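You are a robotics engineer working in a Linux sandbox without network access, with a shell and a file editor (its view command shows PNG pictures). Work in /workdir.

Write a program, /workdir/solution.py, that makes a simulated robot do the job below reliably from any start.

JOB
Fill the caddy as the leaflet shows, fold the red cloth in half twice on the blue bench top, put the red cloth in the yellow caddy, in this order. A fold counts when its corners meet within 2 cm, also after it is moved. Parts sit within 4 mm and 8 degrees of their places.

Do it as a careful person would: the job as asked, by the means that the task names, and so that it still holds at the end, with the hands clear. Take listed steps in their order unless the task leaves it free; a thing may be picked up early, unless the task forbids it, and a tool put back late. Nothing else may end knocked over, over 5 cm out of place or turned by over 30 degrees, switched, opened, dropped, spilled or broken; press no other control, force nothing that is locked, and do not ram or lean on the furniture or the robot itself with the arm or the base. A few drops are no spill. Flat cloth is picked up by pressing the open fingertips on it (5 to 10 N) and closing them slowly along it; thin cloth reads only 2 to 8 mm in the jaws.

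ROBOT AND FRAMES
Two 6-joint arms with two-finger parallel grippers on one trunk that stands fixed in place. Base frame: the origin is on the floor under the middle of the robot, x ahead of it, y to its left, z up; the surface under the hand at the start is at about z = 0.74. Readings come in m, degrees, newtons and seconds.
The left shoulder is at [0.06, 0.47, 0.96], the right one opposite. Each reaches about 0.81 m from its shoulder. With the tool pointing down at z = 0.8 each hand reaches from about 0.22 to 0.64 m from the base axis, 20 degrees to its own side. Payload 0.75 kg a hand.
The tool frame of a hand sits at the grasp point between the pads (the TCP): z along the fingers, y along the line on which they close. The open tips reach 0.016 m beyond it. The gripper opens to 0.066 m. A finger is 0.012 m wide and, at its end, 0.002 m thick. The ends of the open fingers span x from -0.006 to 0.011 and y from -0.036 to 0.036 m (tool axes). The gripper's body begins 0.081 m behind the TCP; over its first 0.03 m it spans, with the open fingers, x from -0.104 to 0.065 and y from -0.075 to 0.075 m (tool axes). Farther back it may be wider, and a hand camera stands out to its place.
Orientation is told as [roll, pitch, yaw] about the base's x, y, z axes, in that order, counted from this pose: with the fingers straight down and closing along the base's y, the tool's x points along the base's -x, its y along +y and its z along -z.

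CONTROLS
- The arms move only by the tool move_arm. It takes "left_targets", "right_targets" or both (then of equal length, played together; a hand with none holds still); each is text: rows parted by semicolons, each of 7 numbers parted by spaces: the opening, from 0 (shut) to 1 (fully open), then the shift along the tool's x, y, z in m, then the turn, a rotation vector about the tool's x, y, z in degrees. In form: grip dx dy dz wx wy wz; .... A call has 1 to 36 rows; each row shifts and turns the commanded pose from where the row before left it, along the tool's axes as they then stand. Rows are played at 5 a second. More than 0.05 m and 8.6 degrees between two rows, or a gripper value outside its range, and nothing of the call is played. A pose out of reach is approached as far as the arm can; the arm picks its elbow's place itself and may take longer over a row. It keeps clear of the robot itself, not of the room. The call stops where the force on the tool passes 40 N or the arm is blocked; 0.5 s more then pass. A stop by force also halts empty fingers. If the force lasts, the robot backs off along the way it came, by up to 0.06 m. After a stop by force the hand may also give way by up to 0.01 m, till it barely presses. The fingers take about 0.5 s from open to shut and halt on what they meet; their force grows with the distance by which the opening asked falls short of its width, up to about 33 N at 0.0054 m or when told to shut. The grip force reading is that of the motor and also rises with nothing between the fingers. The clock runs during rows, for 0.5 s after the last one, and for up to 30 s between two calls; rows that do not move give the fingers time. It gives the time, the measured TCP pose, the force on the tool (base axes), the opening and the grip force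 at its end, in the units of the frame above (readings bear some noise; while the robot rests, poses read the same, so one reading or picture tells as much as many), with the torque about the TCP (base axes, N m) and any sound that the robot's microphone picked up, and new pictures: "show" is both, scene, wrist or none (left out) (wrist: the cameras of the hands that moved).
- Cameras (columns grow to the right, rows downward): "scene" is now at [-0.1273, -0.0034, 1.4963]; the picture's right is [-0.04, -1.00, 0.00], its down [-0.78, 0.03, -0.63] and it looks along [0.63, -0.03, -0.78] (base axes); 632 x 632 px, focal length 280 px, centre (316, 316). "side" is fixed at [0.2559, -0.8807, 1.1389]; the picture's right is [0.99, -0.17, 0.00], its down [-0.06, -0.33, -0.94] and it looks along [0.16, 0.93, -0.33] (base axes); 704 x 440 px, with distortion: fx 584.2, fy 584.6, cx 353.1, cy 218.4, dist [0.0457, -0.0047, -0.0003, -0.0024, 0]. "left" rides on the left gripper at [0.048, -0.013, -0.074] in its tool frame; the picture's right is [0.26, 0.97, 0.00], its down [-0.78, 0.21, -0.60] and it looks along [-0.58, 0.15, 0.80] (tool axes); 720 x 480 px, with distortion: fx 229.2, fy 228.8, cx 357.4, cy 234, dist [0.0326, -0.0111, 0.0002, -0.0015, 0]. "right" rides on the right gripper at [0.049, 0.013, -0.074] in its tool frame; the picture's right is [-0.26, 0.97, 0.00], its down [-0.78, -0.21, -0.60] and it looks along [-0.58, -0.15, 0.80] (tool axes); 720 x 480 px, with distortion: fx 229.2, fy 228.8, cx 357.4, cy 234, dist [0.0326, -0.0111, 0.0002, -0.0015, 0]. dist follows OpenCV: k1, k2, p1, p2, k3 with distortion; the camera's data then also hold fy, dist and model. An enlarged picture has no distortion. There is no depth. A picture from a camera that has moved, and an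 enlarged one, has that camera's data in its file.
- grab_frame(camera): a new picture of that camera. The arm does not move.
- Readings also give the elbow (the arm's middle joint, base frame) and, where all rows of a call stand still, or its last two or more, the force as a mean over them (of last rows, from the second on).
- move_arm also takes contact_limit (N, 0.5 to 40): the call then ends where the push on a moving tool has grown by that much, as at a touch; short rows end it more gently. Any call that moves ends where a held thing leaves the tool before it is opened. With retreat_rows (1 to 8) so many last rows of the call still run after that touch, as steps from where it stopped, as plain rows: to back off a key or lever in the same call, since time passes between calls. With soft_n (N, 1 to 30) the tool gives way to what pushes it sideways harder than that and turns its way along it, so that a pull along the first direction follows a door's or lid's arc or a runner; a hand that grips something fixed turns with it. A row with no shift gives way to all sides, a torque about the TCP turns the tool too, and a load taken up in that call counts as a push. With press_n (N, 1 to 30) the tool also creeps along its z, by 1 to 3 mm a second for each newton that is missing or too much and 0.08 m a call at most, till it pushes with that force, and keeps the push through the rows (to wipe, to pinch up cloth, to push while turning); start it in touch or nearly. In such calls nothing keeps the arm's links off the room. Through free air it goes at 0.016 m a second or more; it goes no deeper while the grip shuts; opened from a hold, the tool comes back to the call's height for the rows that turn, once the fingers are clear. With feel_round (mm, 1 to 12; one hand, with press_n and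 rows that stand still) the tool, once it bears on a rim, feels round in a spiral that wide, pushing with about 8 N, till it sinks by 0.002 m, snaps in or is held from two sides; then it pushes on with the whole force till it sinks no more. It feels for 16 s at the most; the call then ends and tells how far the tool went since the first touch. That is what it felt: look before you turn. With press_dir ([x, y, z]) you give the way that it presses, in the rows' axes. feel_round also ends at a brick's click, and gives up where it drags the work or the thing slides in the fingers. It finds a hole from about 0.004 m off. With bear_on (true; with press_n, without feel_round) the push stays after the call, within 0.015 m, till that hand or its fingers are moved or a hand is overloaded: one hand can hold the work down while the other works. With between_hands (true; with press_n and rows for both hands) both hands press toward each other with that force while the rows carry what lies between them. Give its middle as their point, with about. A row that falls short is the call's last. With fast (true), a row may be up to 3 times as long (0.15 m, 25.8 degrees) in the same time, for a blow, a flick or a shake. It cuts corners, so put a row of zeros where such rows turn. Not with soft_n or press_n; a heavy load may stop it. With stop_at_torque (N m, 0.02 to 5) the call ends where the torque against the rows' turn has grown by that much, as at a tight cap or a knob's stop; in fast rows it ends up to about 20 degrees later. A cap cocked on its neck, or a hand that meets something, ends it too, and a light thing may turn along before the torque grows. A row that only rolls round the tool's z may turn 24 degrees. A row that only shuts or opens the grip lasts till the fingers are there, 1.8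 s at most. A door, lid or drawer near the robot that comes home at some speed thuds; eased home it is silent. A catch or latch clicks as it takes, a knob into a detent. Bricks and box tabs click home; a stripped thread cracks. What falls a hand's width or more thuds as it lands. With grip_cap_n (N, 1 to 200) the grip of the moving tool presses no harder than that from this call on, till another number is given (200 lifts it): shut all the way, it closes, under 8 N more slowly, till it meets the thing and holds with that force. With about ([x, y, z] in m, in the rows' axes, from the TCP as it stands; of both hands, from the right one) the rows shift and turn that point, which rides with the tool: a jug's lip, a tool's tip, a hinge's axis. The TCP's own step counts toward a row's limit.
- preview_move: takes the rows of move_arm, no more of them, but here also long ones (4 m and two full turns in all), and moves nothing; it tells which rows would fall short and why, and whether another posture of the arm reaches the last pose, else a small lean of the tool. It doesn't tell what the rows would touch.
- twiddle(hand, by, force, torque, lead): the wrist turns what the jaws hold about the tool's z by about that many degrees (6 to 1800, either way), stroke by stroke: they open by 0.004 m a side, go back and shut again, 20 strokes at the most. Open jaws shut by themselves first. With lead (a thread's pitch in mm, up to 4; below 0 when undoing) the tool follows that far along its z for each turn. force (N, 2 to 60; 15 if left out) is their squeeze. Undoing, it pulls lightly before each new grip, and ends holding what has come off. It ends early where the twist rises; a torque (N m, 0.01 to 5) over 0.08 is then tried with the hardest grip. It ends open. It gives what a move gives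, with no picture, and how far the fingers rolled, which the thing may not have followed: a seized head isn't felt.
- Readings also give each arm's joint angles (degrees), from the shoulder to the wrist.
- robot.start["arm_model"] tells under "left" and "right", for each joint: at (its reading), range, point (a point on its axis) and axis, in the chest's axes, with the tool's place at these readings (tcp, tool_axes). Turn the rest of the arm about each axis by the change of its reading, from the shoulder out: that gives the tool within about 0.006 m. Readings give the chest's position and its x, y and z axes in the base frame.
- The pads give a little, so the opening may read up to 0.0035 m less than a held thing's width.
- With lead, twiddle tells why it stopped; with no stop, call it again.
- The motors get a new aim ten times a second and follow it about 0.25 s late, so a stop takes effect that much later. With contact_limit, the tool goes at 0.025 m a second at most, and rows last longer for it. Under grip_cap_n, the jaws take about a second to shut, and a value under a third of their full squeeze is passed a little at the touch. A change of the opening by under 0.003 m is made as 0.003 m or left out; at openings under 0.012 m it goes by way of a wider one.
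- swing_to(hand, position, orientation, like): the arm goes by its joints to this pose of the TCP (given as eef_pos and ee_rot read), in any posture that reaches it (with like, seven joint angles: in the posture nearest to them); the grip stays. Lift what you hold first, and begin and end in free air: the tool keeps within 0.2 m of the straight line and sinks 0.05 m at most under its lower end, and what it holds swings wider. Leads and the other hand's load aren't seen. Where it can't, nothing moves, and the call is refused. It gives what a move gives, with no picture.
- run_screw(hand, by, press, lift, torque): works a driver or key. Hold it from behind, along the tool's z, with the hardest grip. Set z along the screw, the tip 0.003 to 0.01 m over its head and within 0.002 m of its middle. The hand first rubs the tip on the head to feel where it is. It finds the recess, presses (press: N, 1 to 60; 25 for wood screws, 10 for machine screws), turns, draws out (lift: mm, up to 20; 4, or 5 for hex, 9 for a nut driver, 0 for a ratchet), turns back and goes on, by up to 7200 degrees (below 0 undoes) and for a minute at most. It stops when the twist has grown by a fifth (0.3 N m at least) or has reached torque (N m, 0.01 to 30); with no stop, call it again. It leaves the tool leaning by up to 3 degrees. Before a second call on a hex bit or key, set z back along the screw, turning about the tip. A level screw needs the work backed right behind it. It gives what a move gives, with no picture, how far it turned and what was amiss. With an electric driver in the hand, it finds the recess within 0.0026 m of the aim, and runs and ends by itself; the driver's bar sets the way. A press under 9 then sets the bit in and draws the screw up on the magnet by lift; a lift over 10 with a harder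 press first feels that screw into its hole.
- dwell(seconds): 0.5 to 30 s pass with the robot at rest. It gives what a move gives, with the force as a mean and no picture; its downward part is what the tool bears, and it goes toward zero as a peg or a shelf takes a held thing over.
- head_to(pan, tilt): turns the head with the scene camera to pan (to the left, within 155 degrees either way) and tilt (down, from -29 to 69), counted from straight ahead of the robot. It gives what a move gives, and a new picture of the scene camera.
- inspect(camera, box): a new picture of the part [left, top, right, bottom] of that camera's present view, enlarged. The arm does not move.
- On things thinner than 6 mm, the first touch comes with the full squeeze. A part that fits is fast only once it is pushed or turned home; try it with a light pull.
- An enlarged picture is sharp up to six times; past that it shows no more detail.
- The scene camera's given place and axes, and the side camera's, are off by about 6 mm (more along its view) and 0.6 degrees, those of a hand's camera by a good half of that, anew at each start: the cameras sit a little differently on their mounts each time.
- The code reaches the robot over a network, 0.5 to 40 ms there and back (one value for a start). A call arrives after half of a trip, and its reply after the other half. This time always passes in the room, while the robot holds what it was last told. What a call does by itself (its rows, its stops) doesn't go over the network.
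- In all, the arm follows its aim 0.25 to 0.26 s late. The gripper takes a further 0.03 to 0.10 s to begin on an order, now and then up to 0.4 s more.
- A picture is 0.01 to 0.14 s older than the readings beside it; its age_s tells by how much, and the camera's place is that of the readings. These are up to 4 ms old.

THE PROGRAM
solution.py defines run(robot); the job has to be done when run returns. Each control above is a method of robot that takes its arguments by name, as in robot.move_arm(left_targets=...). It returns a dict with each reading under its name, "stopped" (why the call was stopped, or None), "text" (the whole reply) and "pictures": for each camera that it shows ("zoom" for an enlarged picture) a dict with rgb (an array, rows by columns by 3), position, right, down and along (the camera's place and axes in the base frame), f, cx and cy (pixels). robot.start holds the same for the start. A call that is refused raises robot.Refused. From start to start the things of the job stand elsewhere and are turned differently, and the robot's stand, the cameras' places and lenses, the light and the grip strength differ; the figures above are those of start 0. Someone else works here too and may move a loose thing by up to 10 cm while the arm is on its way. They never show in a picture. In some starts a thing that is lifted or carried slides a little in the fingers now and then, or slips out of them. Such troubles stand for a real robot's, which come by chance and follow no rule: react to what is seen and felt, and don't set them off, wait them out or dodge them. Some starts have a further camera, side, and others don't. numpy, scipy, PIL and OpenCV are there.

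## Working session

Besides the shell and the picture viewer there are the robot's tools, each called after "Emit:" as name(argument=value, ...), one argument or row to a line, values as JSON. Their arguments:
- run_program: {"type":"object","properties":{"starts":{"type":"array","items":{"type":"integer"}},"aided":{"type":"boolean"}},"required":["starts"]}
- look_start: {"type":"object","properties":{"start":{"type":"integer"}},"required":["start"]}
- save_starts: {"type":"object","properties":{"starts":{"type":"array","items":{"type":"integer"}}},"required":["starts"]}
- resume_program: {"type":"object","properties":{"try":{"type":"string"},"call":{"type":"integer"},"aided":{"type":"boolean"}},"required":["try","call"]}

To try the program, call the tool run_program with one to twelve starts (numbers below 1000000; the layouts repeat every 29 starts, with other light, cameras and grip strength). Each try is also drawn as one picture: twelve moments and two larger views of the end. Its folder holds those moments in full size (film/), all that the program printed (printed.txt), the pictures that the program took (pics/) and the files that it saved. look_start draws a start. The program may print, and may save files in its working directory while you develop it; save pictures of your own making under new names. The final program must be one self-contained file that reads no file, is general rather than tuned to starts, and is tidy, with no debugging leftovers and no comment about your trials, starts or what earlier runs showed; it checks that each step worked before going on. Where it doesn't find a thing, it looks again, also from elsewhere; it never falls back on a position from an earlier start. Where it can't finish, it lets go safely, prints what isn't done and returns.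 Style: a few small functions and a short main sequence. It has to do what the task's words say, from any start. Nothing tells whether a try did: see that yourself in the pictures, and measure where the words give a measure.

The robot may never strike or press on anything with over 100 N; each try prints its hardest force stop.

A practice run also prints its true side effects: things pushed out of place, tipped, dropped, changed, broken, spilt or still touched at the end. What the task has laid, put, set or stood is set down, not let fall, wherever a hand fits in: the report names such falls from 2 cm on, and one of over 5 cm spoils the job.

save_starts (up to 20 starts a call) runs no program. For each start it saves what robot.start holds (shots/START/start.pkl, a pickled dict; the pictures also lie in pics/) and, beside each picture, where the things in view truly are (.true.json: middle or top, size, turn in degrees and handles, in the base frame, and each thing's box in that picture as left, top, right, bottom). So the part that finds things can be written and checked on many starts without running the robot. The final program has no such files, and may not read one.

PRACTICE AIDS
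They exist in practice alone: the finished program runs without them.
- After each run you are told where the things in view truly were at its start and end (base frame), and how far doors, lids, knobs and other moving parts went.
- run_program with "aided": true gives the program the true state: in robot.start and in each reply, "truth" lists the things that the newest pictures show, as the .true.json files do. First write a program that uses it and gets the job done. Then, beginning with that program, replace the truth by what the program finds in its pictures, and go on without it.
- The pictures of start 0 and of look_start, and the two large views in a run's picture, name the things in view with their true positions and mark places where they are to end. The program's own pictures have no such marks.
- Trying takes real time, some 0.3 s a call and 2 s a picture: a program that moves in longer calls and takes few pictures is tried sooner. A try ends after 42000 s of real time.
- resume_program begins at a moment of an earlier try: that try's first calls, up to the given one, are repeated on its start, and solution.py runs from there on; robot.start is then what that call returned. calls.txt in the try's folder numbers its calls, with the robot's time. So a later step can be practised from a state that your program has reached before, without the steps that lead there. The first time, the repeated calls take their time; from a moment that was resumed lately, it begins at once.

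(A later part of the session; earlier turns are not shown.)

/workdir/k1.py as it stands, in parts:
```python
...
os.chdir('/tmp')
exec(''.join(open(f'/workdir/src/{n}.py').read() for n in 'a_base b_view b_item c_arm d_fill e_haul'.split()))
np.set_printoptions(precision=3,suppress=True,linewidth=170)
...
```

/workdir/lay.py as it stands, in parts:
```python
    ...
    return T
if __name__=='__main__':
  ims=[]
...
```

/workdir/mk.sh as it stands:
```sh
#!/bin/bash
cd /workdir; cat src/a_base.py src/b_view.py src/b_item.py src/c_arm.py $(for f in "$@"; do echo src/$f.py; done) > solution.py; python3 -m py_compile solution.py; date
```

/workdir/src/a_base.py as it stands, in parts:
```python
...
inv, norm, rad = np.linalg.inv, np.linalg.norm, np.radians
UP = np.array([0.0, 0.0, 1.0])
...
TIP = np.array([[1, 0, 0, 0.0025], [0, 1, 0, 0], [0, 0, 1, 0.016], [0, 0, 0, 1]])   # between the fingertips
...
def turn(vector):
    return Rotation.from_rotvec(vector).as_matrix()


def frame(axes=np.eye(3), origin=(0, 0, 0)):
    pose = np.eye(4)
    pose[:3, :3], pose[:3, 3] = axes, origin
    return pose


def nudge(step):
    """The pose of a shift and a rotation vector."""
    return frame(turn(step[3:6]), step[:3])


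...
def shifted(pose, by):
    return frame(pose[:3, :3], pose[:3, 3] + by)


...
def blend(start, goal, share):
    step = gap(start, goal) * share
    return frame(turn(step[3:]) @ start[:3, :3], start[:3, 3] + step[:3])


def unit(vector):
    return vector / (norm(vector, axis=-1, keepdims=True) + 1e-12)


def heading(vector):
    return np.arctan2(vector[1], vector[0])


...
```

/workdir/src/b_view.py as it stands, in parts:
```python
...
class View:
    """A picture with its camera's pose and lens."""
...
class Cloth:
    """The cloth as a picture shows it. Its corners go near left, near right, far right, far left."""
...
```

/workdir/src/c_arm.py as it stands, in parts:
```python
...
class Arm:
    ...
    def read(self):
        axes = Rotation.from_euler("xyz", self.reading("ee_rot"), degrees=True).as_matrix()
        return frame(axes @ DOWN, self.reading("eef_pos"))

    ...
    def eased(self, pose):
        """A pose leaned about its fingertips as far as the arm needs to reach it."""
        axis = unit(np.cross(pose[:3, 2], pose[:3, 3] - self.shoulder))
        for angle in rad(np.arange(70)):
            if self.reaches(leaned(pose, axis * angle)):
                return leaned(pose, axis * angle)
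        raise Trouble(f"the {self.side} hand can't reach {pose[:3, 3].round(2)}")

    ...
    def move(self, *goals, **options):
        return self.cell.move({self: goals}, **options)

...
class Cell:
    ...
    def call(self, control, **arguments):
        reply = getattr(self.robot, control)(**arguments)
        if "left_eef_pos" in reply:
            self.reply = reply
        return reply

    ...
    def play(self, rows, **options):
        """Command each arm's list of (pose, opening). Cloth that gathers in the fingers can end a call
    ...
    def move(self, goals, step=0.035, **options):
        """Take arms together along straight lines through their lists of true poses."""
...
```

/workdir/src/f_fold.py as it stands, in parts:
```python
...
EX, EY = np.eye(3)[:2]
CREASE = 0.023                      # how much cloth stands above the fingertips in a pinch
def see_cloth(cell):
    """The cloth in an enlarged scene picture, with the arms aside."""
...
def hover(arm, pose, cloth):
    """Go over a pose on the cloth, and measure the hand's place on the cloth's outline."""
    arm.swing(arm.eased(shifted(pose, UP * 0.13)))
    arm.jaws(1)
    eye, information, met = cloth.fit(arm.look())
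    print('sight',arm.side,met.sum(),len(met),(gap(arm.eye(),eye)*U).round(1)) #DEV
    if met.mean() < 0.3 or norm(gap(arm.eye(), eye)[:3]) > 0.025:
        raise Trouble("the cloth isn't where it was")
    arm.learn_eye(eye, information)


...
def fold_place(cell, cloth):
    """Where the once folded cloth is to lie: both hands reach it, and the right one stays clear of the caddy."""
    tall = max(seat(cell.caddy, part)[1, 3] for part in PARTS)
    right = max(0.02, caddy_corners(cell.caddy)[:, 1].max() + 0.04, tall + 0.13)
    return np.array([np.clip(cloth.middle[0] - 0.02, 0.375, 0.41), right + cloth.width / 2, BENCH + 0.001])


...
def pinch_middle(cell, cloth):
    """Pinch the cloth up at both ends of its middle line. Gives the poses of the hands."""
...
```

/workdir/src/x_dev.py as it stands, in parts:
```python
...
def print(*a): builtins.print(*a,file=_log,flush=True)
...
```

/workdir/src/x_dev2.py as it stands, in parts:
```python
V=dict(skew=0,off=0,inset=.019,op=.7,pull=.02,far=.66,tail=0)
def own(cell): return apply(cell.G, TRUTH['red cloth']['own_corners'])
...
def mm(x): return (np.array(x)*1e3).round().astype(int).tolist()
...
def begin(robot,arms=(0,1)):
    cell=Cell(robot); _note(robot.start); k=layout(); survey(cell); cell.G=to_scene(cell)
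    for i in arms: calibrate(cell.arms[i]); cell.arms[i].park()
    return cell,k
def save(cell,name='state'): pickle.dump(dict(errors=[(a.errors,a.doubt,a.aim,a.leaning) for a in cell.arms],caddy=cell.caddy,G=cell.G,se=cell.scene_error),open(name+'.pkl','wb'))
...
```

View /workdir/v/a.png

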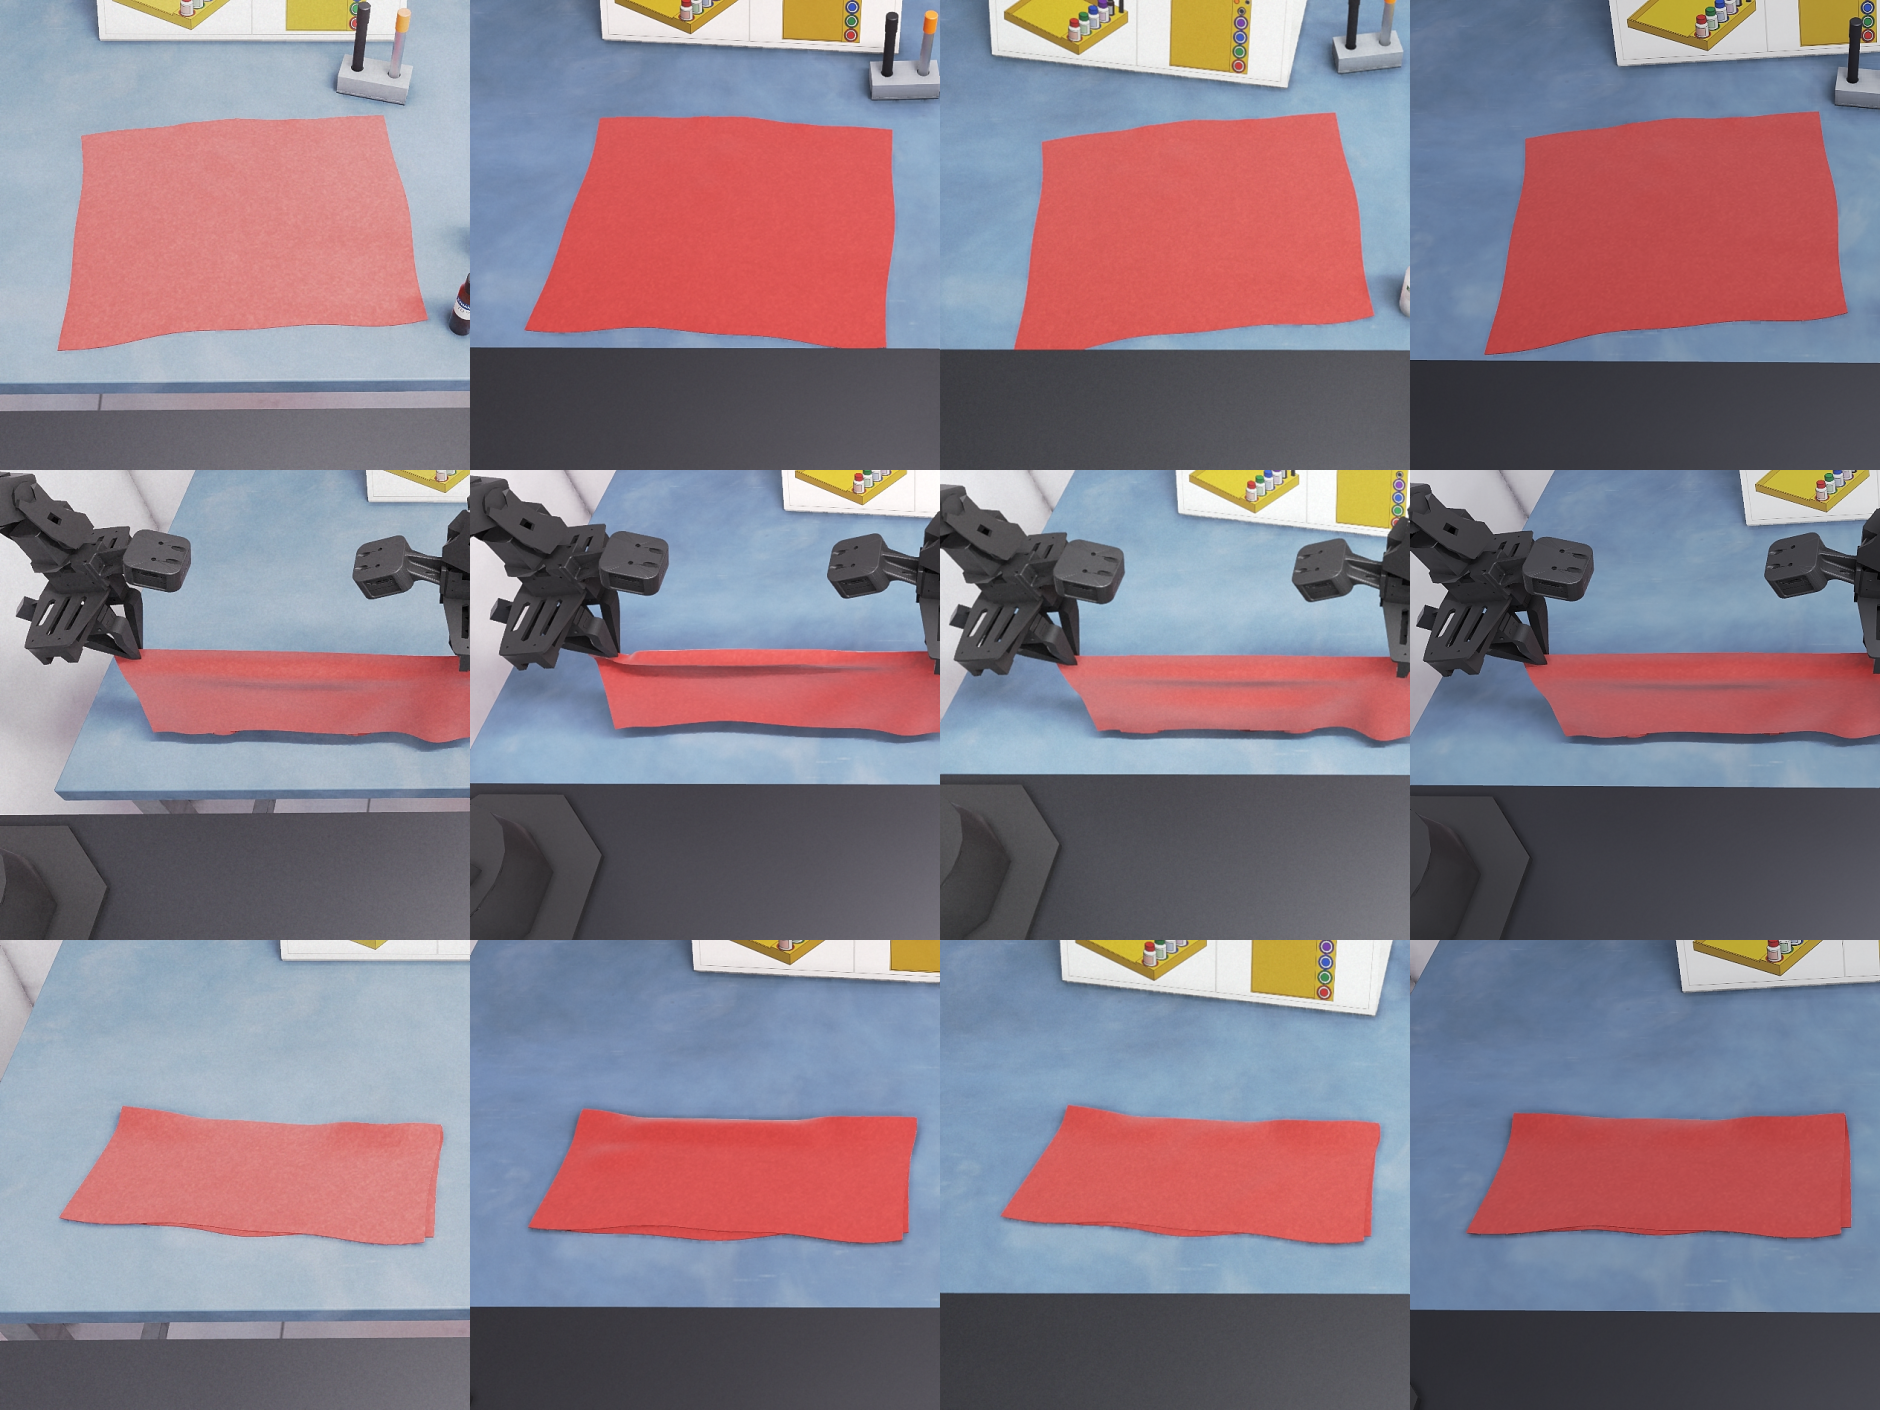

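```bash
cd /workdir && sed -i 's/if met.mean() < 0.3 or/if met.sum() < 25 or/' src/f_fold.py && cat > src/h3.py <<'E'
def pairs(cell,tag):
    cell.call('grab_frame',camera='scene'); c=own(cell); 
    a=heading(c[0]-c[1])-np.pi/2; R=turn(UP*-a)
    print('P',tag,mm(R@(c[3]-c[0]))[:2],mm(R@(c[2]-c[1]))[:2],mm([norm(c[0]-c[1]),norm(c[3]-c[2])]))
def cycles(cell):
    cloth = see_cloth(cell)
    poses = pinch_middle(cell, cloth)
    left, right = ((pose @ TIP)[:3, 3] for pose in poses.values())
    start = frame(turn(UP * heading(np.cross(left - right, UP))), (left + right) / 2)
    half = cloth.depth / 2
    hang, goal = half - CREASE, frame(origin=fold_place(cell, cloth) + EX * (half / 2 - CREASE)+EY*.03)
    drag = hang + 0.03
    def go(*stops):
        cell.move({arm: [arm.eased(line @ nudge([x, side * taut * V['pull'] / 2, z, 0, rad(roll), 0]) @ inv(start) @ poses[arm])
                         for line, x, z, roll, taut in stops] for arm, side in zip(poses, (1, -1))}, step=0.025)
    top = shifted(goal, -EX * drag)
    V['pull']=0
    go((start, 0, 0.02, 0, 0.3), (start, 0, half / 2, 0, 1), (blend(start, top, 0.1), 0, half, 0, 1),*((blend(start, top, share), 0, half + 0.02, 0, 1) for share in (0.5, 1)))
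    for n,(pull,way) in enumerate(((0,1),(-.012,1),(.01,1),(.01,-1),(.02,1))):
        V['pull']=pull
        G=goal if way>0 else top
        if n: go((goal if lastway>0 else top,-lastway*.04,half*.6,0,1),(goal if lastway>0 else top,-lastway*.09,half+.02,0,1),(G,-way*drag,half+.02,0,1))
        go(*((G, -way*drag * (1 - share), height, way*15 * share, 1) for share, height in
         ((0, hang + 0.005), (0.25, hang - 0.02), (0.45, hang * 0.68), (0.65, hang * 0.44), (0.85, hang * 0.2), (1, 0.008))))
        pairs(cell,f'{int(pull*1e3)}/{way}')
        go((shifted(G,-EY*.05),0,.008,15*way,1)); pairs(cell,'  drag'); lastway=way
    goal=shifted(goal,-EY*.05)
    cell.play({arm: [(arm.aim, 0.25), (arm.aim, 0.45)] for arm in poses})
    go((goal, 0.04, 0.012, 15, 1), (goal, 0.045, 0.04, 15, 1), (goal, 0.04, 0.13, 15, 1))
    see_cloth(cell); pairs(cell,'end'); save(cell)
@guarded
def run(robot):
    cell,k=begin(robot)
    V.update({16:dict(),22:dict(off=.004),15:dict(inset=.045),23:dict(inset=.045,off=.004),28:dict(off=.008),14:dict(inset=.07),19:dict(inset=.03,off=.002),12:dict(inset=.03,op=.85)}.get(k,{})); print(k,V)
    cycles(cell)
E
./mk.sh d_fill e_haul f_fold x_dev x_dev2 h3; python3 -c "import solution" && rm -f log.txt
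```

```text
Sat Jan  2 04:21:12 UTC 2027
```

Emit:
run_program(
  starts=[16,22,15,23,28,14,19,12],
  aided=true,
)

```text
start 16: the program ran to its end; ended at 135 s after 95 calls; force stops 0; side effects: none; picture: runs/075_start16/film.png
truly, at the start (base frame, m): red capped bottle middle [0.245, -0.377, 0.782], turned -179.0 degrees; green capped bottle middle [0.29, -0.186, 0.782], turned -55.0 degrees; blue capped bottle middle [0.268, -0.467, 0.782], turned 67.0 degrees; purple capped bottle middle [0.285, -0.256, 0.782], turned -70.0 degrees; small spirit bottle middle [0.296, -0.33, 0.785], turned 51.0 degrees; thermometer case middle [0.594, -0.124, 0.807], turned -88.0 degrees; black labelling marker middle [0.593, -0.076, 0.807], turned -88.0 degrees; red cloth middle [0.383, 0.118, 0.741], its own corners [[0.239, 0.324, 0.741], [0.221, -0.058, 0.742], [0.518, -0.081, 0.741], [0.537, 0.3, 0.741]], 100% lying open; blue bench top top [0.56, 0.005, 0.74], turned -90.0 degrees; yellow caddy top [0.521, -0.32, 0.745], turned -121.0 degrees; yellow caddy middle [0.507, -0.344, 0.757], turned -121.0 degrees; pen stand middle [0.593, -0.1, 0.755], turned -88.0 degrees; leaflet middle [0.765, 0.106, 0.873], turned -94.0 degrees
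truly, at the end (base frame, m): red capped bottle middle [0.245, -0.377, 0.782], turned -179.0 degrees; green capped bottle middle [0.29, -0.186, 0.782], turned -55.0 degrees; blue capped bottle middle [0.268, -0.467, 0.782], turned 67.0 degrees; purple capped bottle middle [0.285, -0.256, 0.782], turned -70.0 degrees; small spirit bottle middle [0.296, -0.33, 0.785], turned 51.0 degrees; thermometer case middle [0.594, -0.124, 0.807], turned -88.0 degrees; black labelling marker middle [0.593, -0.076, 0.807], turned -88.0 degrees; red cloth middle [0.371, 0.209, 0.743], its own corners [[0.302, 0.41, 0.741], [0.285, 0.03, 0.743], [0.308, 0.025, 0.741], [0.344, 0.402, 0.741]], 52% lying open; blue bench top top [0.56, 0.005, 0.74], turned -90.0 degrees; yellow caddy top [0.521, -0.32, 0.745], turned -121.0 degrees

start 22: the program ran to its end; ended at 98 s after 78 calls; force stops 1, the hardest at 40 N; side effects: tap cloth is still touched; picture: runs/075_start22/film.png
truly, at the start (base frame, m): red capped bottle middle [0.297, -0.306, 0.782], turned -107.0 degrees; green capped bottle middle [0.274, -0.135, 0.782], turned -90.0 degrees; blue capped bottle middle [0.319, -0.209, 0.782], turned -173.0 degrees; purple capped bottle middle [0.34, -0.522, 0.782], turned 178.0 degrees; small spirit bottle middle [0.29, -0.4, 0.785], turned 161.0 degrees; thermometer case middle [0.663, -0.127, 0.807], turned -81.0 degrees; black labelling marker middle [0.655, -0.08, 0.807], turned -81.0 degrees; red cloth middle [0.388, 0.114, 0.741], its own corners [[0.209, 0.29, 0.741], [0.261, -0.089, 0.742], [0.558, -0.057, 0.741], [0.506, 0.321, 0.741]], 100% lying open; blue bench top top [0.56, 0.005, 0.74], turned -90.0 degrees; yellow caddy top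 [0.554, -0.321, 0.745], turned 172.0 degrees; yellow caddy middle [0.526, -0.317, 0.757], turned 172.0 degrees; pen stand middle [0.659, -0.104, 0.755], turned -81.0 degrees; leaflet middle [0.727, 0.201, 0.873], turned -99.0 degrees
truly, at the end (base frame, m): red capped bottle middle [0.297, -0.306, 0.782], turned -107.0 degrees; green capped bottle middle [0.274, -0.135, 0.782], turned -90.0 degrees; blue capped bottle middle [0.319, -0.209, 0.782], turned -173.0 degrees; purple capped bottle middle [0.34, -0.522, 0.782], turned 178.0 degrees; small spirit bottle middle [0.29, -0.4, 0.785], turned 161.0 degrees; thermometer case middle [0.663, -0.127, 0.807], turned -81.0 degrees; black labelling marker middle [0.655, -0.08, 0.807], turned -81.0 degrees; red cloth middle [0.322, 0.24, 0.747], its own corners [[0.393, 0.442, 0.741], [0.382, 0.06, 0.741], [0.366, 0.041, 0.741], [0.396, 0.419, 0.742]], 48% lying open; blue bench top top [0.56, 0.005, 0.74], turned -90.0 degrees; yellow caddy top [0.554, -0.321, 0.745], turned 172.0 degrees; pen stand middle [0.659, -0.104, 0.755], turned -81.0 degrees; yellow caddy middle [0.526, -0.317, 0.757], turned 172.0 degrees

start 15: the program ran to its end; ended at 247 s after 161 calls; force stops 0; side effects: none; picture: runs/075_start15/film.png
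truly, at the start (base frame, m): red capped bottle middle [0.269, -0.39, 0.782], turned 78.0 degrees; green capped bottle middle [0.504, -0.156, 0.782], turned 27.0 degrees; blue capped bottle middle [0.258, -0.124, 0.782], turned -127.0 degrees; purple capped bottle middle [0.266, -0.27, 0.782], turned -100.0 degrees; small spirit bottle middle [0.333, -0.142, 0.785], turned -177.0 degrees; thermometer case middle [0.601, -0.099, 0.807], turned -97.0 degrees; black labelling marker middle [0.606, -0.051, 0.807], turned -97.0 degrees; red cloth middle [0.405, 0.165, 0.741], its own corners [[0.226, 0.342, 0.741], [0.277, -0.037, 0.742], [0.574, -0.007, 0.741], [0.524, 0.372, 0.741]], 100% lying open; blue bench top top [0.56, 0.005, 0.74], turned -90.0 degrees; yellow caddy top [0.47, -0.416, 0.745], turned 52.0 degrees; pen stand middle [0.603, -0.075, 0.755], turned -97.0 degrees; yellow caddy middle [0.487, -0.394, 0.757], turned 52.0 degrees; leaflet middle [0.772, 0.074, 0.873], turned -85.0 degrees
truly, at the end (base frame, m): red capped bottle middle [0.269, -0.39, 0.782], turned 78.0 degrees; green capped bottle middle [0.504, -0.156, 0.782], turned 27.0 degrees; blue capped bottle middle [0.258, -0.124, 0.782], turned -127.0 degrees; purple capped bottle middle [0.266, -0.27, 0.782], turned -100.0 degrees; small spirit bottle middle [0.333, -0.142, 0.785], turned -177.0 degrees; thermometer case middle [0.601, -0.099, 0.807], turned -97.0 degrees; black labelling marker middle [0.606, -0.051, 0.807], turned -97.0 degrees; red cloth middle [0.372, 0.2, 0.742], its own corners [[0.295, 0.398, 0.741], [0.305, 0.017, 0.743], [0.314, 0.006, 0.741], [0.298, 0.376, 0.741]], 53% lying open; blue bench top top [0.56, 0.005, 0.74], turned -90.0 degrees; yellow caddy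 top [0.47, -0.416, 0.745], turned 52.0 degrees

start 23: the program ran to its end; ended at 152 s after 107 calls; force stops 0; side effects: none; picture: runs/075_start23/film.png
truly, at the start (base frame, m): red capped bottle middle [0.268, -0.536, 0.782], turned 158.0 degrees; green capped bottle middle [0.476, -0.12, 0.782], turned 154.0 degrees; blue capped bottle middle [0.276, -0.342, 0.782], turned -62.0 degrees; purple capped bottle middle [0.237, -0.421, 0.782], turned -87.0 degrees; small spirit bottle middle [0.385, -0.136, 0.785], turned 146.0 degrees; thermometer case middle [0.615, -0.082, 0.807], turned -71.0 degrees; black labelling marker middle [0.599, -0.037, 0.807], turned -71.0 degrees; red cloth middle [0.385, 0.134, 0.741], its own corners [[0.227, 0.329, 0.741], [0.236, -0.053, 0.742], [0.534, -0.055, 0.741], [0.526, 0.327, 0.741]], 100% lying open; blue bench top top [0.56, 0.005, 0.74], turned -90.0 degrees; yellow caddy top [0.453, -0.36, 0.745], turned 12.0 degrees; pen stand middle [0.607, -0.06, 0.755], turned -71.0 degrees; yellow caddy middle [0.48, -0.354, 0.757], turned 12.0 degrees; leaflet middle [0.773, 0.085, 0.873], turned -90.0 degrees
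truly, at the end (base frame, m): red capped bottle middle [0.268, -0.536, 0.782], turned 158.0 degrees; green capped bottle middle [0.476, -0.12, 0.782], turned 154.0 degrees; blue capped bottle middle [0.276, -0.342, 0.782], turned -62.0 degrees; purple capped bottle middle [0.237, -0.421, 0.782], turned -87.0 degrees; small spirit bottle middle [0.385, -0.136, 0.785], turned 146.0 degrees; thermometer case middle [0.615, -0.082, 0.807], turned -71.0 degrees; black labelling marker middle [0.599, -0.037, 0.807], turned -71.0 degrees; red cloth middle [0.389, 0.177, 0.742], its own corners [[0.298, 0.367, 0.741], [0.334, -0.012, 0.743], [0.332, -0.016, 0.741], [0.322, 0.364, 0.741]], 53% lying open; blue bench top top [0.56, 0.005, 0.74], turned -90.0 degrees; yellow caddy top [0.453, -0.36, 0.745], turned 12.0 degrees

start 28: the program ran to its end; ended at 111 s after 83 calls; force stops 1, the hardest at 40 N; side effects: tap cloth is still touched; picture: runs/075_start28/film.png
truly, at the start (base frame, m): red capped bottle middle [0.336, -0.406, 0.782], turned -97.0 degrees; green capped bottle middle [0.446, -0.541, 0.782], turned -136.0 degrees; blue capped bottle middle [0.352, -0.308, 0.782], turned -153.0 degrees; purple capped bottle middle [0.453, -0.121, 0.782], turned -34.0 degrees; small spirit bottle middle [0.337, -0.247, 0.785], turned 89.0 degrees; thermometer case middle [0.589, -0.17, 0.807], turned -99.0 degrees; black labelling marker middle [0.596, -0.122, 0.807], turned -99.0 degrees; red cloth middle [0.419, 0.154, 0.741], its own corners [[0.247, 0.337, 0.741], [0.284, -0.044, 0.742], [0.582, -0.024, 0.741], [0.545, 0.356, 0.741]], 100% lying open; blue bench top top [0.56, 0.005, 0.74], turned -90.0 degrees; yellow caddy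 top [0.593, -0.339, 0.745], turned -178.0 degrees; pen stand middle [0.593, -0.146, 0.755], turned -99.0 degrees; yellow caddy middle [0.565, -0.34, 0.757], turned -178.0 degrees; leaflet middle [0.758, 0.078, 0.873], turned -88.0 degrees
truly, at the end (base frame, m): red capped bottle middle [0.336, -0.406, 0.782], turned -97.0 degrees; green capped bottle middle [0.446, -0.541, 0.782], turned -136.0 degrees; blue capped bottle middle [0.352, -0.308, 0.782], turned -153.0 degrees; purple capped bottle middle [0.453, -0.121, 0.782], turned -34.0 degrees; small spirit bottle middle [0.337, -0.247, 0.785], turned 89.0 degrees; thermometer case middle [0.589, -0.17, 0.807], turned -99.0 degrees; black labelling marker middle [0.596, -0.122, 0.807], turned -99.0 degrees; red cloth middle [0.309, 0.228, 0.745], its own corners [[0.357, 0.43, 0.741], [0.332, 0.049, 0.741], [0.344, 0.032, 0.741], [0.398, 0.408, 0.741]], 40% lying open; blue bench top top [0.56, 0.005, 0.74], turned -90.0 degrees; yellow caddy top [0.593, -0.339, 0.745], turned -178.0 degrees; pen stand middle [0.593, -0.146, 0.755], turned -99.0 degrees

start 14: the program ran to its end; ended at 140 s after 104 calls; force stops 1, the hardest at 40 N; side effects: tap cloth is still touched; picture: runs/075_start14/film.png
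truly, at the start (base frame, m): red capped bottle middle [0.285, -0.339, 0.782], turned -99.0 degrees; green capped bottle middle [0.22, -0.378, 0.782], turned 176.0 degrees; blue capped bottle middle [0.285, -0.238, 0.782], turned -159.0 degrees; purple capped bottle middle [0.408, -0.484, 0.782], turned 85.0 degrees; small spirit bottle middle [0.252, -0.16, 0.785], turned 67.0 degrees; thermometer case middle [0.606, -0.09, 0.807], turned -92.0 degrees; black labelling marker middle [0.608, -0.042, 0.807], turned -92.0 degrees; red cloth middle [0.387, 0.146, 0.741], its own corners [[0.242, 0.352, 0.741], [0.225, -0.031, 0.742], [0.523, -0.053, 0.741], [0.54, 0.328, 0.741]], 100% lying open; blue bench top top [0.56, 0.005, 0.74], turned -90.0 degrees; yellow caddy top [0.455, -0.272, 0.745], turned -90.0 degrees; yellow caddy middle [0.455, -0.3, 0.757], turned -90.0 degrees; pen stand middle [0.607, -0.066, 0.755], turned -92.0 degrees
truly, at the end (base frame, m): red capped bottle middle [0.285, -0.339, 0.782], turned -99.0 degrees; green capped bottle middle [0.22, -0.378, 0.782], turned 176.0 degrees; blue capped bottle middle [0.285, -0.238, 0.782], turned -159.0 degrees; purple capped bottle middle [0.408, -0.484, 0.782], turned 85.0 degrees; small spirit bottle middle [0.252, -0.16, 0.785], turned 67.0 degrees; thermometer case middle [0.606, -0.09, 0.807], turned -92.0 degrees; black labelling marker middle [0.608, -0.042, 0.807], turned -92.0 degrees; red cloth middle [0.32, 0.247, 0.75], its own corners [[0.407, 0.434, 0.741], [0.351, 0.056, 0.741], [0.358, 0.052, 0.743], [0.413, 0.413, 0.743]], 45% lying open; blue bench top top [0.56, 0.005, 0.74], turned -90.0 degrees; yellow caddy top [0.455, -0.272, 0.745], turned -90.0 degrees; pen stand middle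 [0.607, -0.066, 0.755], turned -92.0 degrees

start 19: the program ran to its end; ended at 101 s after 78 calls; force stops 0; side effects: none; picture: runs/075_start19/film.png
truly, at the start (base frame, m): red capped bottle middle [0.289, -0.35, 0.782], turned 92.0 degrees; green capped bottle middle [0.371, -0.133, 0.782], turned 115.0 degrees; blue capped bottle middle [0.24, -0.276, 0.782], turned -91.0 degrees; purple capped bottle middle [0.265, -0.432, 0.782], turned -9.0 degrees; small spirit bottle middle [0.232, -0.227, 0.785], turned -100.0 degrees; thermometer case middle [0.604, -0.099, 0.807], turned -100.0 degrees; black labelling marker middle [0.612, -0.052, 0.807], turned -100.0 degrees; red cloth middle [0.418, 0.088, 0.741], its own corners [[0.254, 0.279, 0.741], [0.274, -0.103, 0.742], [0.573, -0.097, 0.741], [0.553, 0.285, 0.741]], 100% lying open; blue bench top top [0.56, 0.005, 0.74], turned -90.0 degrees; yellow caddy top [0.509, -0.32, 0.745], turned -172.0 degrees; yellow caddy middle [0.481, -0.324, 0.757], turned -172.0 degrees; pen stand middle [0.608, -0.076, 0.755], turned -100.0 degrees; leaflet middle [0.769, 0.062, 0.873], turned -94.0 degrees
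truly, at the end (base frame, m): red capped bottle middle [0.289, -0.35, 0.782], turned 92.0 degrees; green capped bottle middle [0.371, -0.133, 0.782], turned 115.0 degrees; blue capped bottle middle [0.24, -0.276, 0.782], turned -91.0 degrees; purple capped bottle middle [0.265, -0.432, 0.782], turned -9.0 degrees; small spirit bottle middle [0.232, -0.227, 0.785], turned -100.0 degrees; thermometer case middle [0.604, -0.099, 0.807], turned -100.0 degrees; black labelling marker middle [0.612, -0.052, 0.807], turned -100.0 degrees; red cloth middle [0.345, 0.2, 0.745], its own corners [[0.389, 0.406, 0.741], [0.412, 0.025, 0.741], [0.413, 0.01, 0.741], [0.392, 0.39, 0.743]], 48% lying open; blue bench top top [0.56, 0.005, 0.74], turned -90.0 degrees; yellow caddy top [0.509, -0.32, 0.745], turned -172.0 degrees

start 12: the program ran to its end; ended at 189 s after 130 calls; force stops 1, the hardest at 61 N; side effects: tap cloth is still touched; picture: runs/075_start12/film.png
truly, at the start (base frame, m): red capped bottle middle [0.269, -0.446, 0.782], turned -63.0 degrees; green capped bottle middle [0.274, -0.356, 0.782], turned -107.0 degrees; blue capped bottle middle [0.263, -0.554, 0.782], turned -49.0 degrees; purple capped bottle middle [0.42, -0.227, 0.782], turned 9.0 degrees; small spirit bottle middle [0.35, -0.222, 0.785], turned 122.0 degrees; thermometer case middle [0.643, -0.229, 0.807], turned -94.0 degrees; black labelling marker middle [0.646, -0.181, 0.807], turned -94.0 degrees; red cloth middle [0.415, 0.072, 0.741], its own corners [[0.259, 0.269, 0.741], [0.263, -0.113, 0.742], [0.562, -0.119, 0.741], [0.558, 0.263, 0.741]], 100% lying open; blue bench top top [0.56, -0.095, 0.74], turned -90.0 degrees; yellow caddy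 top [0.467, -0.477, 0.745], turned 75.0 degrees; yellow caddy middle [0.474, -0.45, 0.757], turned 75.0 degrees; leaflet middle [0.682, 0.089, 0.873], turned -89.0 degrees; pen stand middle [0.645, -0.205, 0.755], turned -94.0 degrees
truly, at the end (base frame, m): red capped bottle middle [0.269, -0.446, 0.782], turned -63.0 degrees; green capped bottle middle [0.274, -0.356, 0.782], turned -107.0 degrees; blue capped bottle middle [0.263, -0.554, 0.782], turned -49.0 degrees; purple capped bottle middle [0.42, -0.227, 0.782], turned 9.0 degrees; small spirit bottle middle [0.35, -0.222, 0.785], turned 122.0 degrees; thermometer case middle [0.643, -0.229, 0.807], turned -94.0 degrees; black labelling marker middle [0.646, -0.181, 0.807], turned -94.0 degrees; red cloth middle [0.402, 0.414, 0.751], its own corners [[0.425, 0.531, 0.741], [0.345, 0.381, 0.752], [0.347, 0.337, 0.741], [0.487, 0.439, 0.782]], 21% lying open; blue bench top top [0.56, -0.095, 0.74], turned -90.0 degrees; yellow caddy top [0.467, -0.477, 0.745], turned 75.0 degrees; leaflet middle [0.682, 0.089, 0.873], turned -89.0 degrees; pen stand middle [0.645, -0.205, 0.755], turned -94.0 degrees; yellow caddy middle [0.474, -0.45, 0.757], turned 75.0 degrees
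```

```bash
cd /workdir && for k in 16 22 28 19 12 15 23 14; do d=$(ls -d runs/075_start$k); head -1 $d/log.txt | cut -c1-70; grep -E '^NIP' $d/log.txt | awk '{printf "%s%s ",$2,$3}'; grep -E '^(P|.*Trouble)' $d/log.txt | sed "s/, /,/g; s/  */ /g; s/[][]//g; s/^P//" | tr '\n' '|'; echo; done
```

```text
calib left 167
l0.0024 r0.0021 r0.0024  0/1 29,-9 6,-5 382,379| drag 29,-6 21,-5 380,380| -12/1 29,-9 14,-4 383,379| drag 31,-6 15,-3 383,380| 10/1 31,-7 15,-3 383,380| drag 33,-6 23,-5 382,382| 10/-1 13,-15 -5,-13 381,379| drag 12,-15 -5,-13 378,376| 20/1 33,-19 15,-5 379,365| drag 39,-5 25,-4 382,381| end 42,-6 23,-4 380,379|
calib left 152
l0.0024 r0.0021 r0.0025  0/1 2,-24 46,-20 382,380| drag 2,-24 48,-20 381,380| -12/1 3,-23 25,-19 383,380| drag 3,-22 27,-20 382,381| 10/1 6,-23 22,-20 379,376| drag 6,-23 21,-19 381,377| 10/-1 4,-22 -13,-19 382,380| raise Trouble(stop)|<run_path>.Trouble: stopped in row 2 (right hand): the force on the tool passed its limit at 40 N (the readings are from after the stop); the commanded pose is now the measured one|
calib left 160
l0.0026 r0.0022 r0.0026  0/1 12,-15 12,-10 383,378| drag 9,-15 12,-9 381,375| -12/1 12,-14 13,-13 380,379| drag 12,-16 14,-13 382,379| 10/1 12,-11 5,-11 381,381| drag 10,-11 5,-10 379,379| 10/-1 4,-28 14,-11 372,356| raise Trouble(stop)|<run_path>.Trouble: stopped in row 4 (right hand): the force on the tool passed its limit at 40 N (the readings are from after the stop); the commanded pose is now the measured one|
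calib left 186
l0.0026 r0.0023  0/1 8,-12 10,-9 382,379| drag 8,-13 10,-8 381,376| -12/1 7,-12 1,-10 382,380| drag 7,-11 2,-9 381,379| 10/1 6,-15 4,-10 381,376| drag 6,-15 4,-9 380,374| 10/-1 10,-15 1,-15 382,382| drag 8,-16 0,-14 383,381| 20/1 8,-16 1,-13 383,380| drag 4,-10 2,-14 375,378| end 2,-16 0,-15 382,381|
calib left 227
l0.0022 r0.0022 l0.0022 l0.0022 l0.0022 r0.0026  0/1 1,0 -46,-11 368,382| drag 1,0 -44,-11 369,382| -12/1 20,0 -64,-4 369,382| drag 20,-1 -65,-5 368,382| 10/1 4,6 -62,-2 367,382| drag 3,7 -61,-3 366,381| 10/-1 21,11 107,-34 326,381| drag 28,10 113,-46 315,381| 20/1 24,38 -8,-34 142,241| raise Trouble(stop)|<run_path>.Trouble: stopped in row 10 (left hand): the force on the tool passed its limit at 61 N (the readings are from after the stop); the commanded pose is now the measured one|
calib left 209
l0.0021 r0.0022 l0.0022 l0.0021 l0.0021 r0.0022 r0.0022 r0.0022  0/1 7,-16 4,-17 370,371| drag 7,-16 7,-15 373,372| -12/1 7,-17 7,-18 373,374| drag 7,-18 9,-17 375,374| 10/1 5,-17 6,-12 376,371| drag 5,-17 7,-11 376,370| 10/-1 8,-16 6,-11 381,376| drag 7,-17 4,-12 378,373| 20/1 3,-23 10,-12 377,366| drag 4,-22 9,-11 378,367| end 2,-22 9,-11 381,370|
calib left 187
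l0.002 r0.002 l0.0024 r0.0026  0/1 29,-38 -3,0 380,343| drag 31,-27 1,2 381,353| -12/1 60,-22 -5,2 381,362| drag 66,-16 -2,5 383,368| 10/1 6,-14 -1,-9 383,378| drag 6,-15 2,-7 382,375| 10/-1 14,-8 43,-11 370,375| drag 14,-9 44,-10 376,378| 20/1 27,-11 -7,-4 380,375| drag 28,-6 -4,-2 380,377| end 24,-5 -2,-4 381,380|
calib left 202
l0.002 r0.002 l0.002 l0.0023 r0.0023  0/1 23,-22 8,-16 362,356| drag 25,-3 7,-14 365,376| -12/1 24,-30 -2,-8 375,354| drag 31,-8 -2,-5 377,376| 10/1 21,-16 3,-5 374,364| drag 18,-9 2,-3 378,372| 10/-1 13,-19 7,-3 381,364| drag 10,-19 7,-3 380,364| raise Trouble(stop)|<run_path>.Trouble: stopped in row 2 (right hand): the force on the tool passed its limit at 40 N (the readings are from after the stop); the commanded pose is now the measured one|
```

```bash
cd /workdir && python3 - <<'E'
import re,numpy as np,glob,cv2
ims=[]
for k in (16,22,28,12,23):
    for l in open(f'runs/075_start{k}/log.txt'):
        if l.startswith(('C see','C smoothed')):
            c0=np.array(eval(re.search(r'\[.*?\]',l)[0])); rel=np.array(eval(re.search(r'\[\[.*?\]\]',l)[0])); c=np.vstack([c0,c0+rel])
            print(k,l.split()[1],c[:,0],'sides',np.linalg.norm(c[3]-c[0]).round(),np.linalg.norm(c[2]-c[1]).round(),l.split()[-2])
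    fs=[f for f in sorted(glob.glob(f'runs/075_start{k}/pics/*_zoom.png')) if int(f[-12:-9])>35][:1]
    ims+=[cv2.resize(cv2.imread(f),(470,470),interpolation=cv2.INTER_AREA) for f in fs]
cv2.imwrite('v/a.png',np.hstack(ims[:4]))
E
```

```text
16 see [237 221 518 535] sides 299.0 298.0 0.743
16 smoothed [278 226 511 524] sides 248.0 287.0 0.764
16 see [300 285 308 342] sides 43.0 24.0 0.76
22 see [224 275 572 521] sides 299.0 299.0 0.743
22 smoothed [250 265 556 502] sides 252.0 292.0 0.758
28 see [248 282 580 546] sides 298.0 298.0 0.743
28 smoothed [269 286 566 522] sides 253.0 280.0 0.759
12 see [267 271 570 566] sides 299.0 299.0 0.743
12 smoothed [260 303 556 556] sides 296.0 253.0 0.761
12 smoothed [263 303 557 556] sides 293.0 254.0 0.762
12 smoothed [293 299 555 553] sides 260.0 256.0 0.762
12 smoothed [302 298 556 522] sides 220.0 258.0 0.76
23 see [245 251 549 544] sides 299.0 298.0 0.743
23 smoothed [263 271 525 529] sides 266.0 254.0 0.765
23 smoothed [271 272 527 510] sides 239.0 255.0 0.767
23 see [317 350 348 341] sides 24.0 5.0 0.759
```

View /workdir/v/a.png

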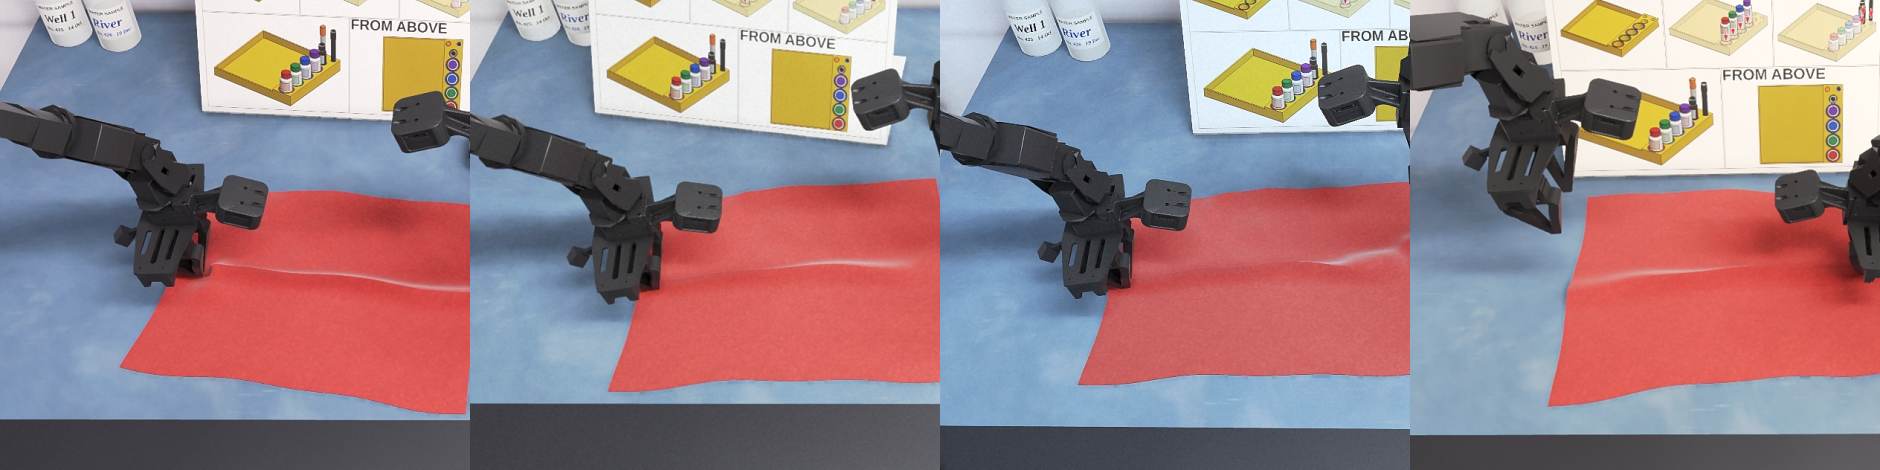

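```bash
cd /workdir && cat > t2.py <<'E'
import json,glob,cv2,numpy as np,re
ns={}
exec(''.join(open(f'src/{n}.py').read() for n in ('a_base','b_view')),ns); globals().update(ns)
def load(f):
    j=json.load(open(f[:-3]+'json')); j['rgb']=cv2.imread(f)[...,::-1]; return View(j)
if __name__=='__main__':
  can=np.full((900,1400,3),255,np.uint8)
  for k,col in ((6,(0,0,255)),(15,(0,160,0)),(19,(255,0,0)),(28,(0,0,0))):
    f=[f for f in sorted(glob.glob(f'runs/069_start{k}/pics/*_zoom.png')) if int(f[-12:-9])>26][0]
    v=load(f); c=Cloth(v); C=c.corners
    for i in range(4):
        a,b=C[[0,3,0,1][i]],C[[1,2,3,2][i]]; u=unit(b-a); n=np.cross(UP,u)
        s=(c.outline-a)@u; d=(c.outline-a)@n; m=(np.abs(d)<.02)&(s>0)&(s<norm(b-a)); o=np.argsort(s[m]); s,d=s[m][o],d[m][o]
        d=np.convolve(d,np.ones(7)/7,'same')
        for x,y in zip(s,d): cv2.circle(can,(int(20+x*3500),int(110+220*i-y*8000)),1,col,-1)
  for x in range(0,400,20): cv2.line(can,(int(20+x*3.5),0),(int(20+x*3.5),900),(220,220,220)); cv2.putText(can,str(x),(int(20+x*3.5),12),0,.4,(0,0,0))
  cv2.imwrite('v/a.png',can)
E
python3 t2.py
```

```text
(no output)
```

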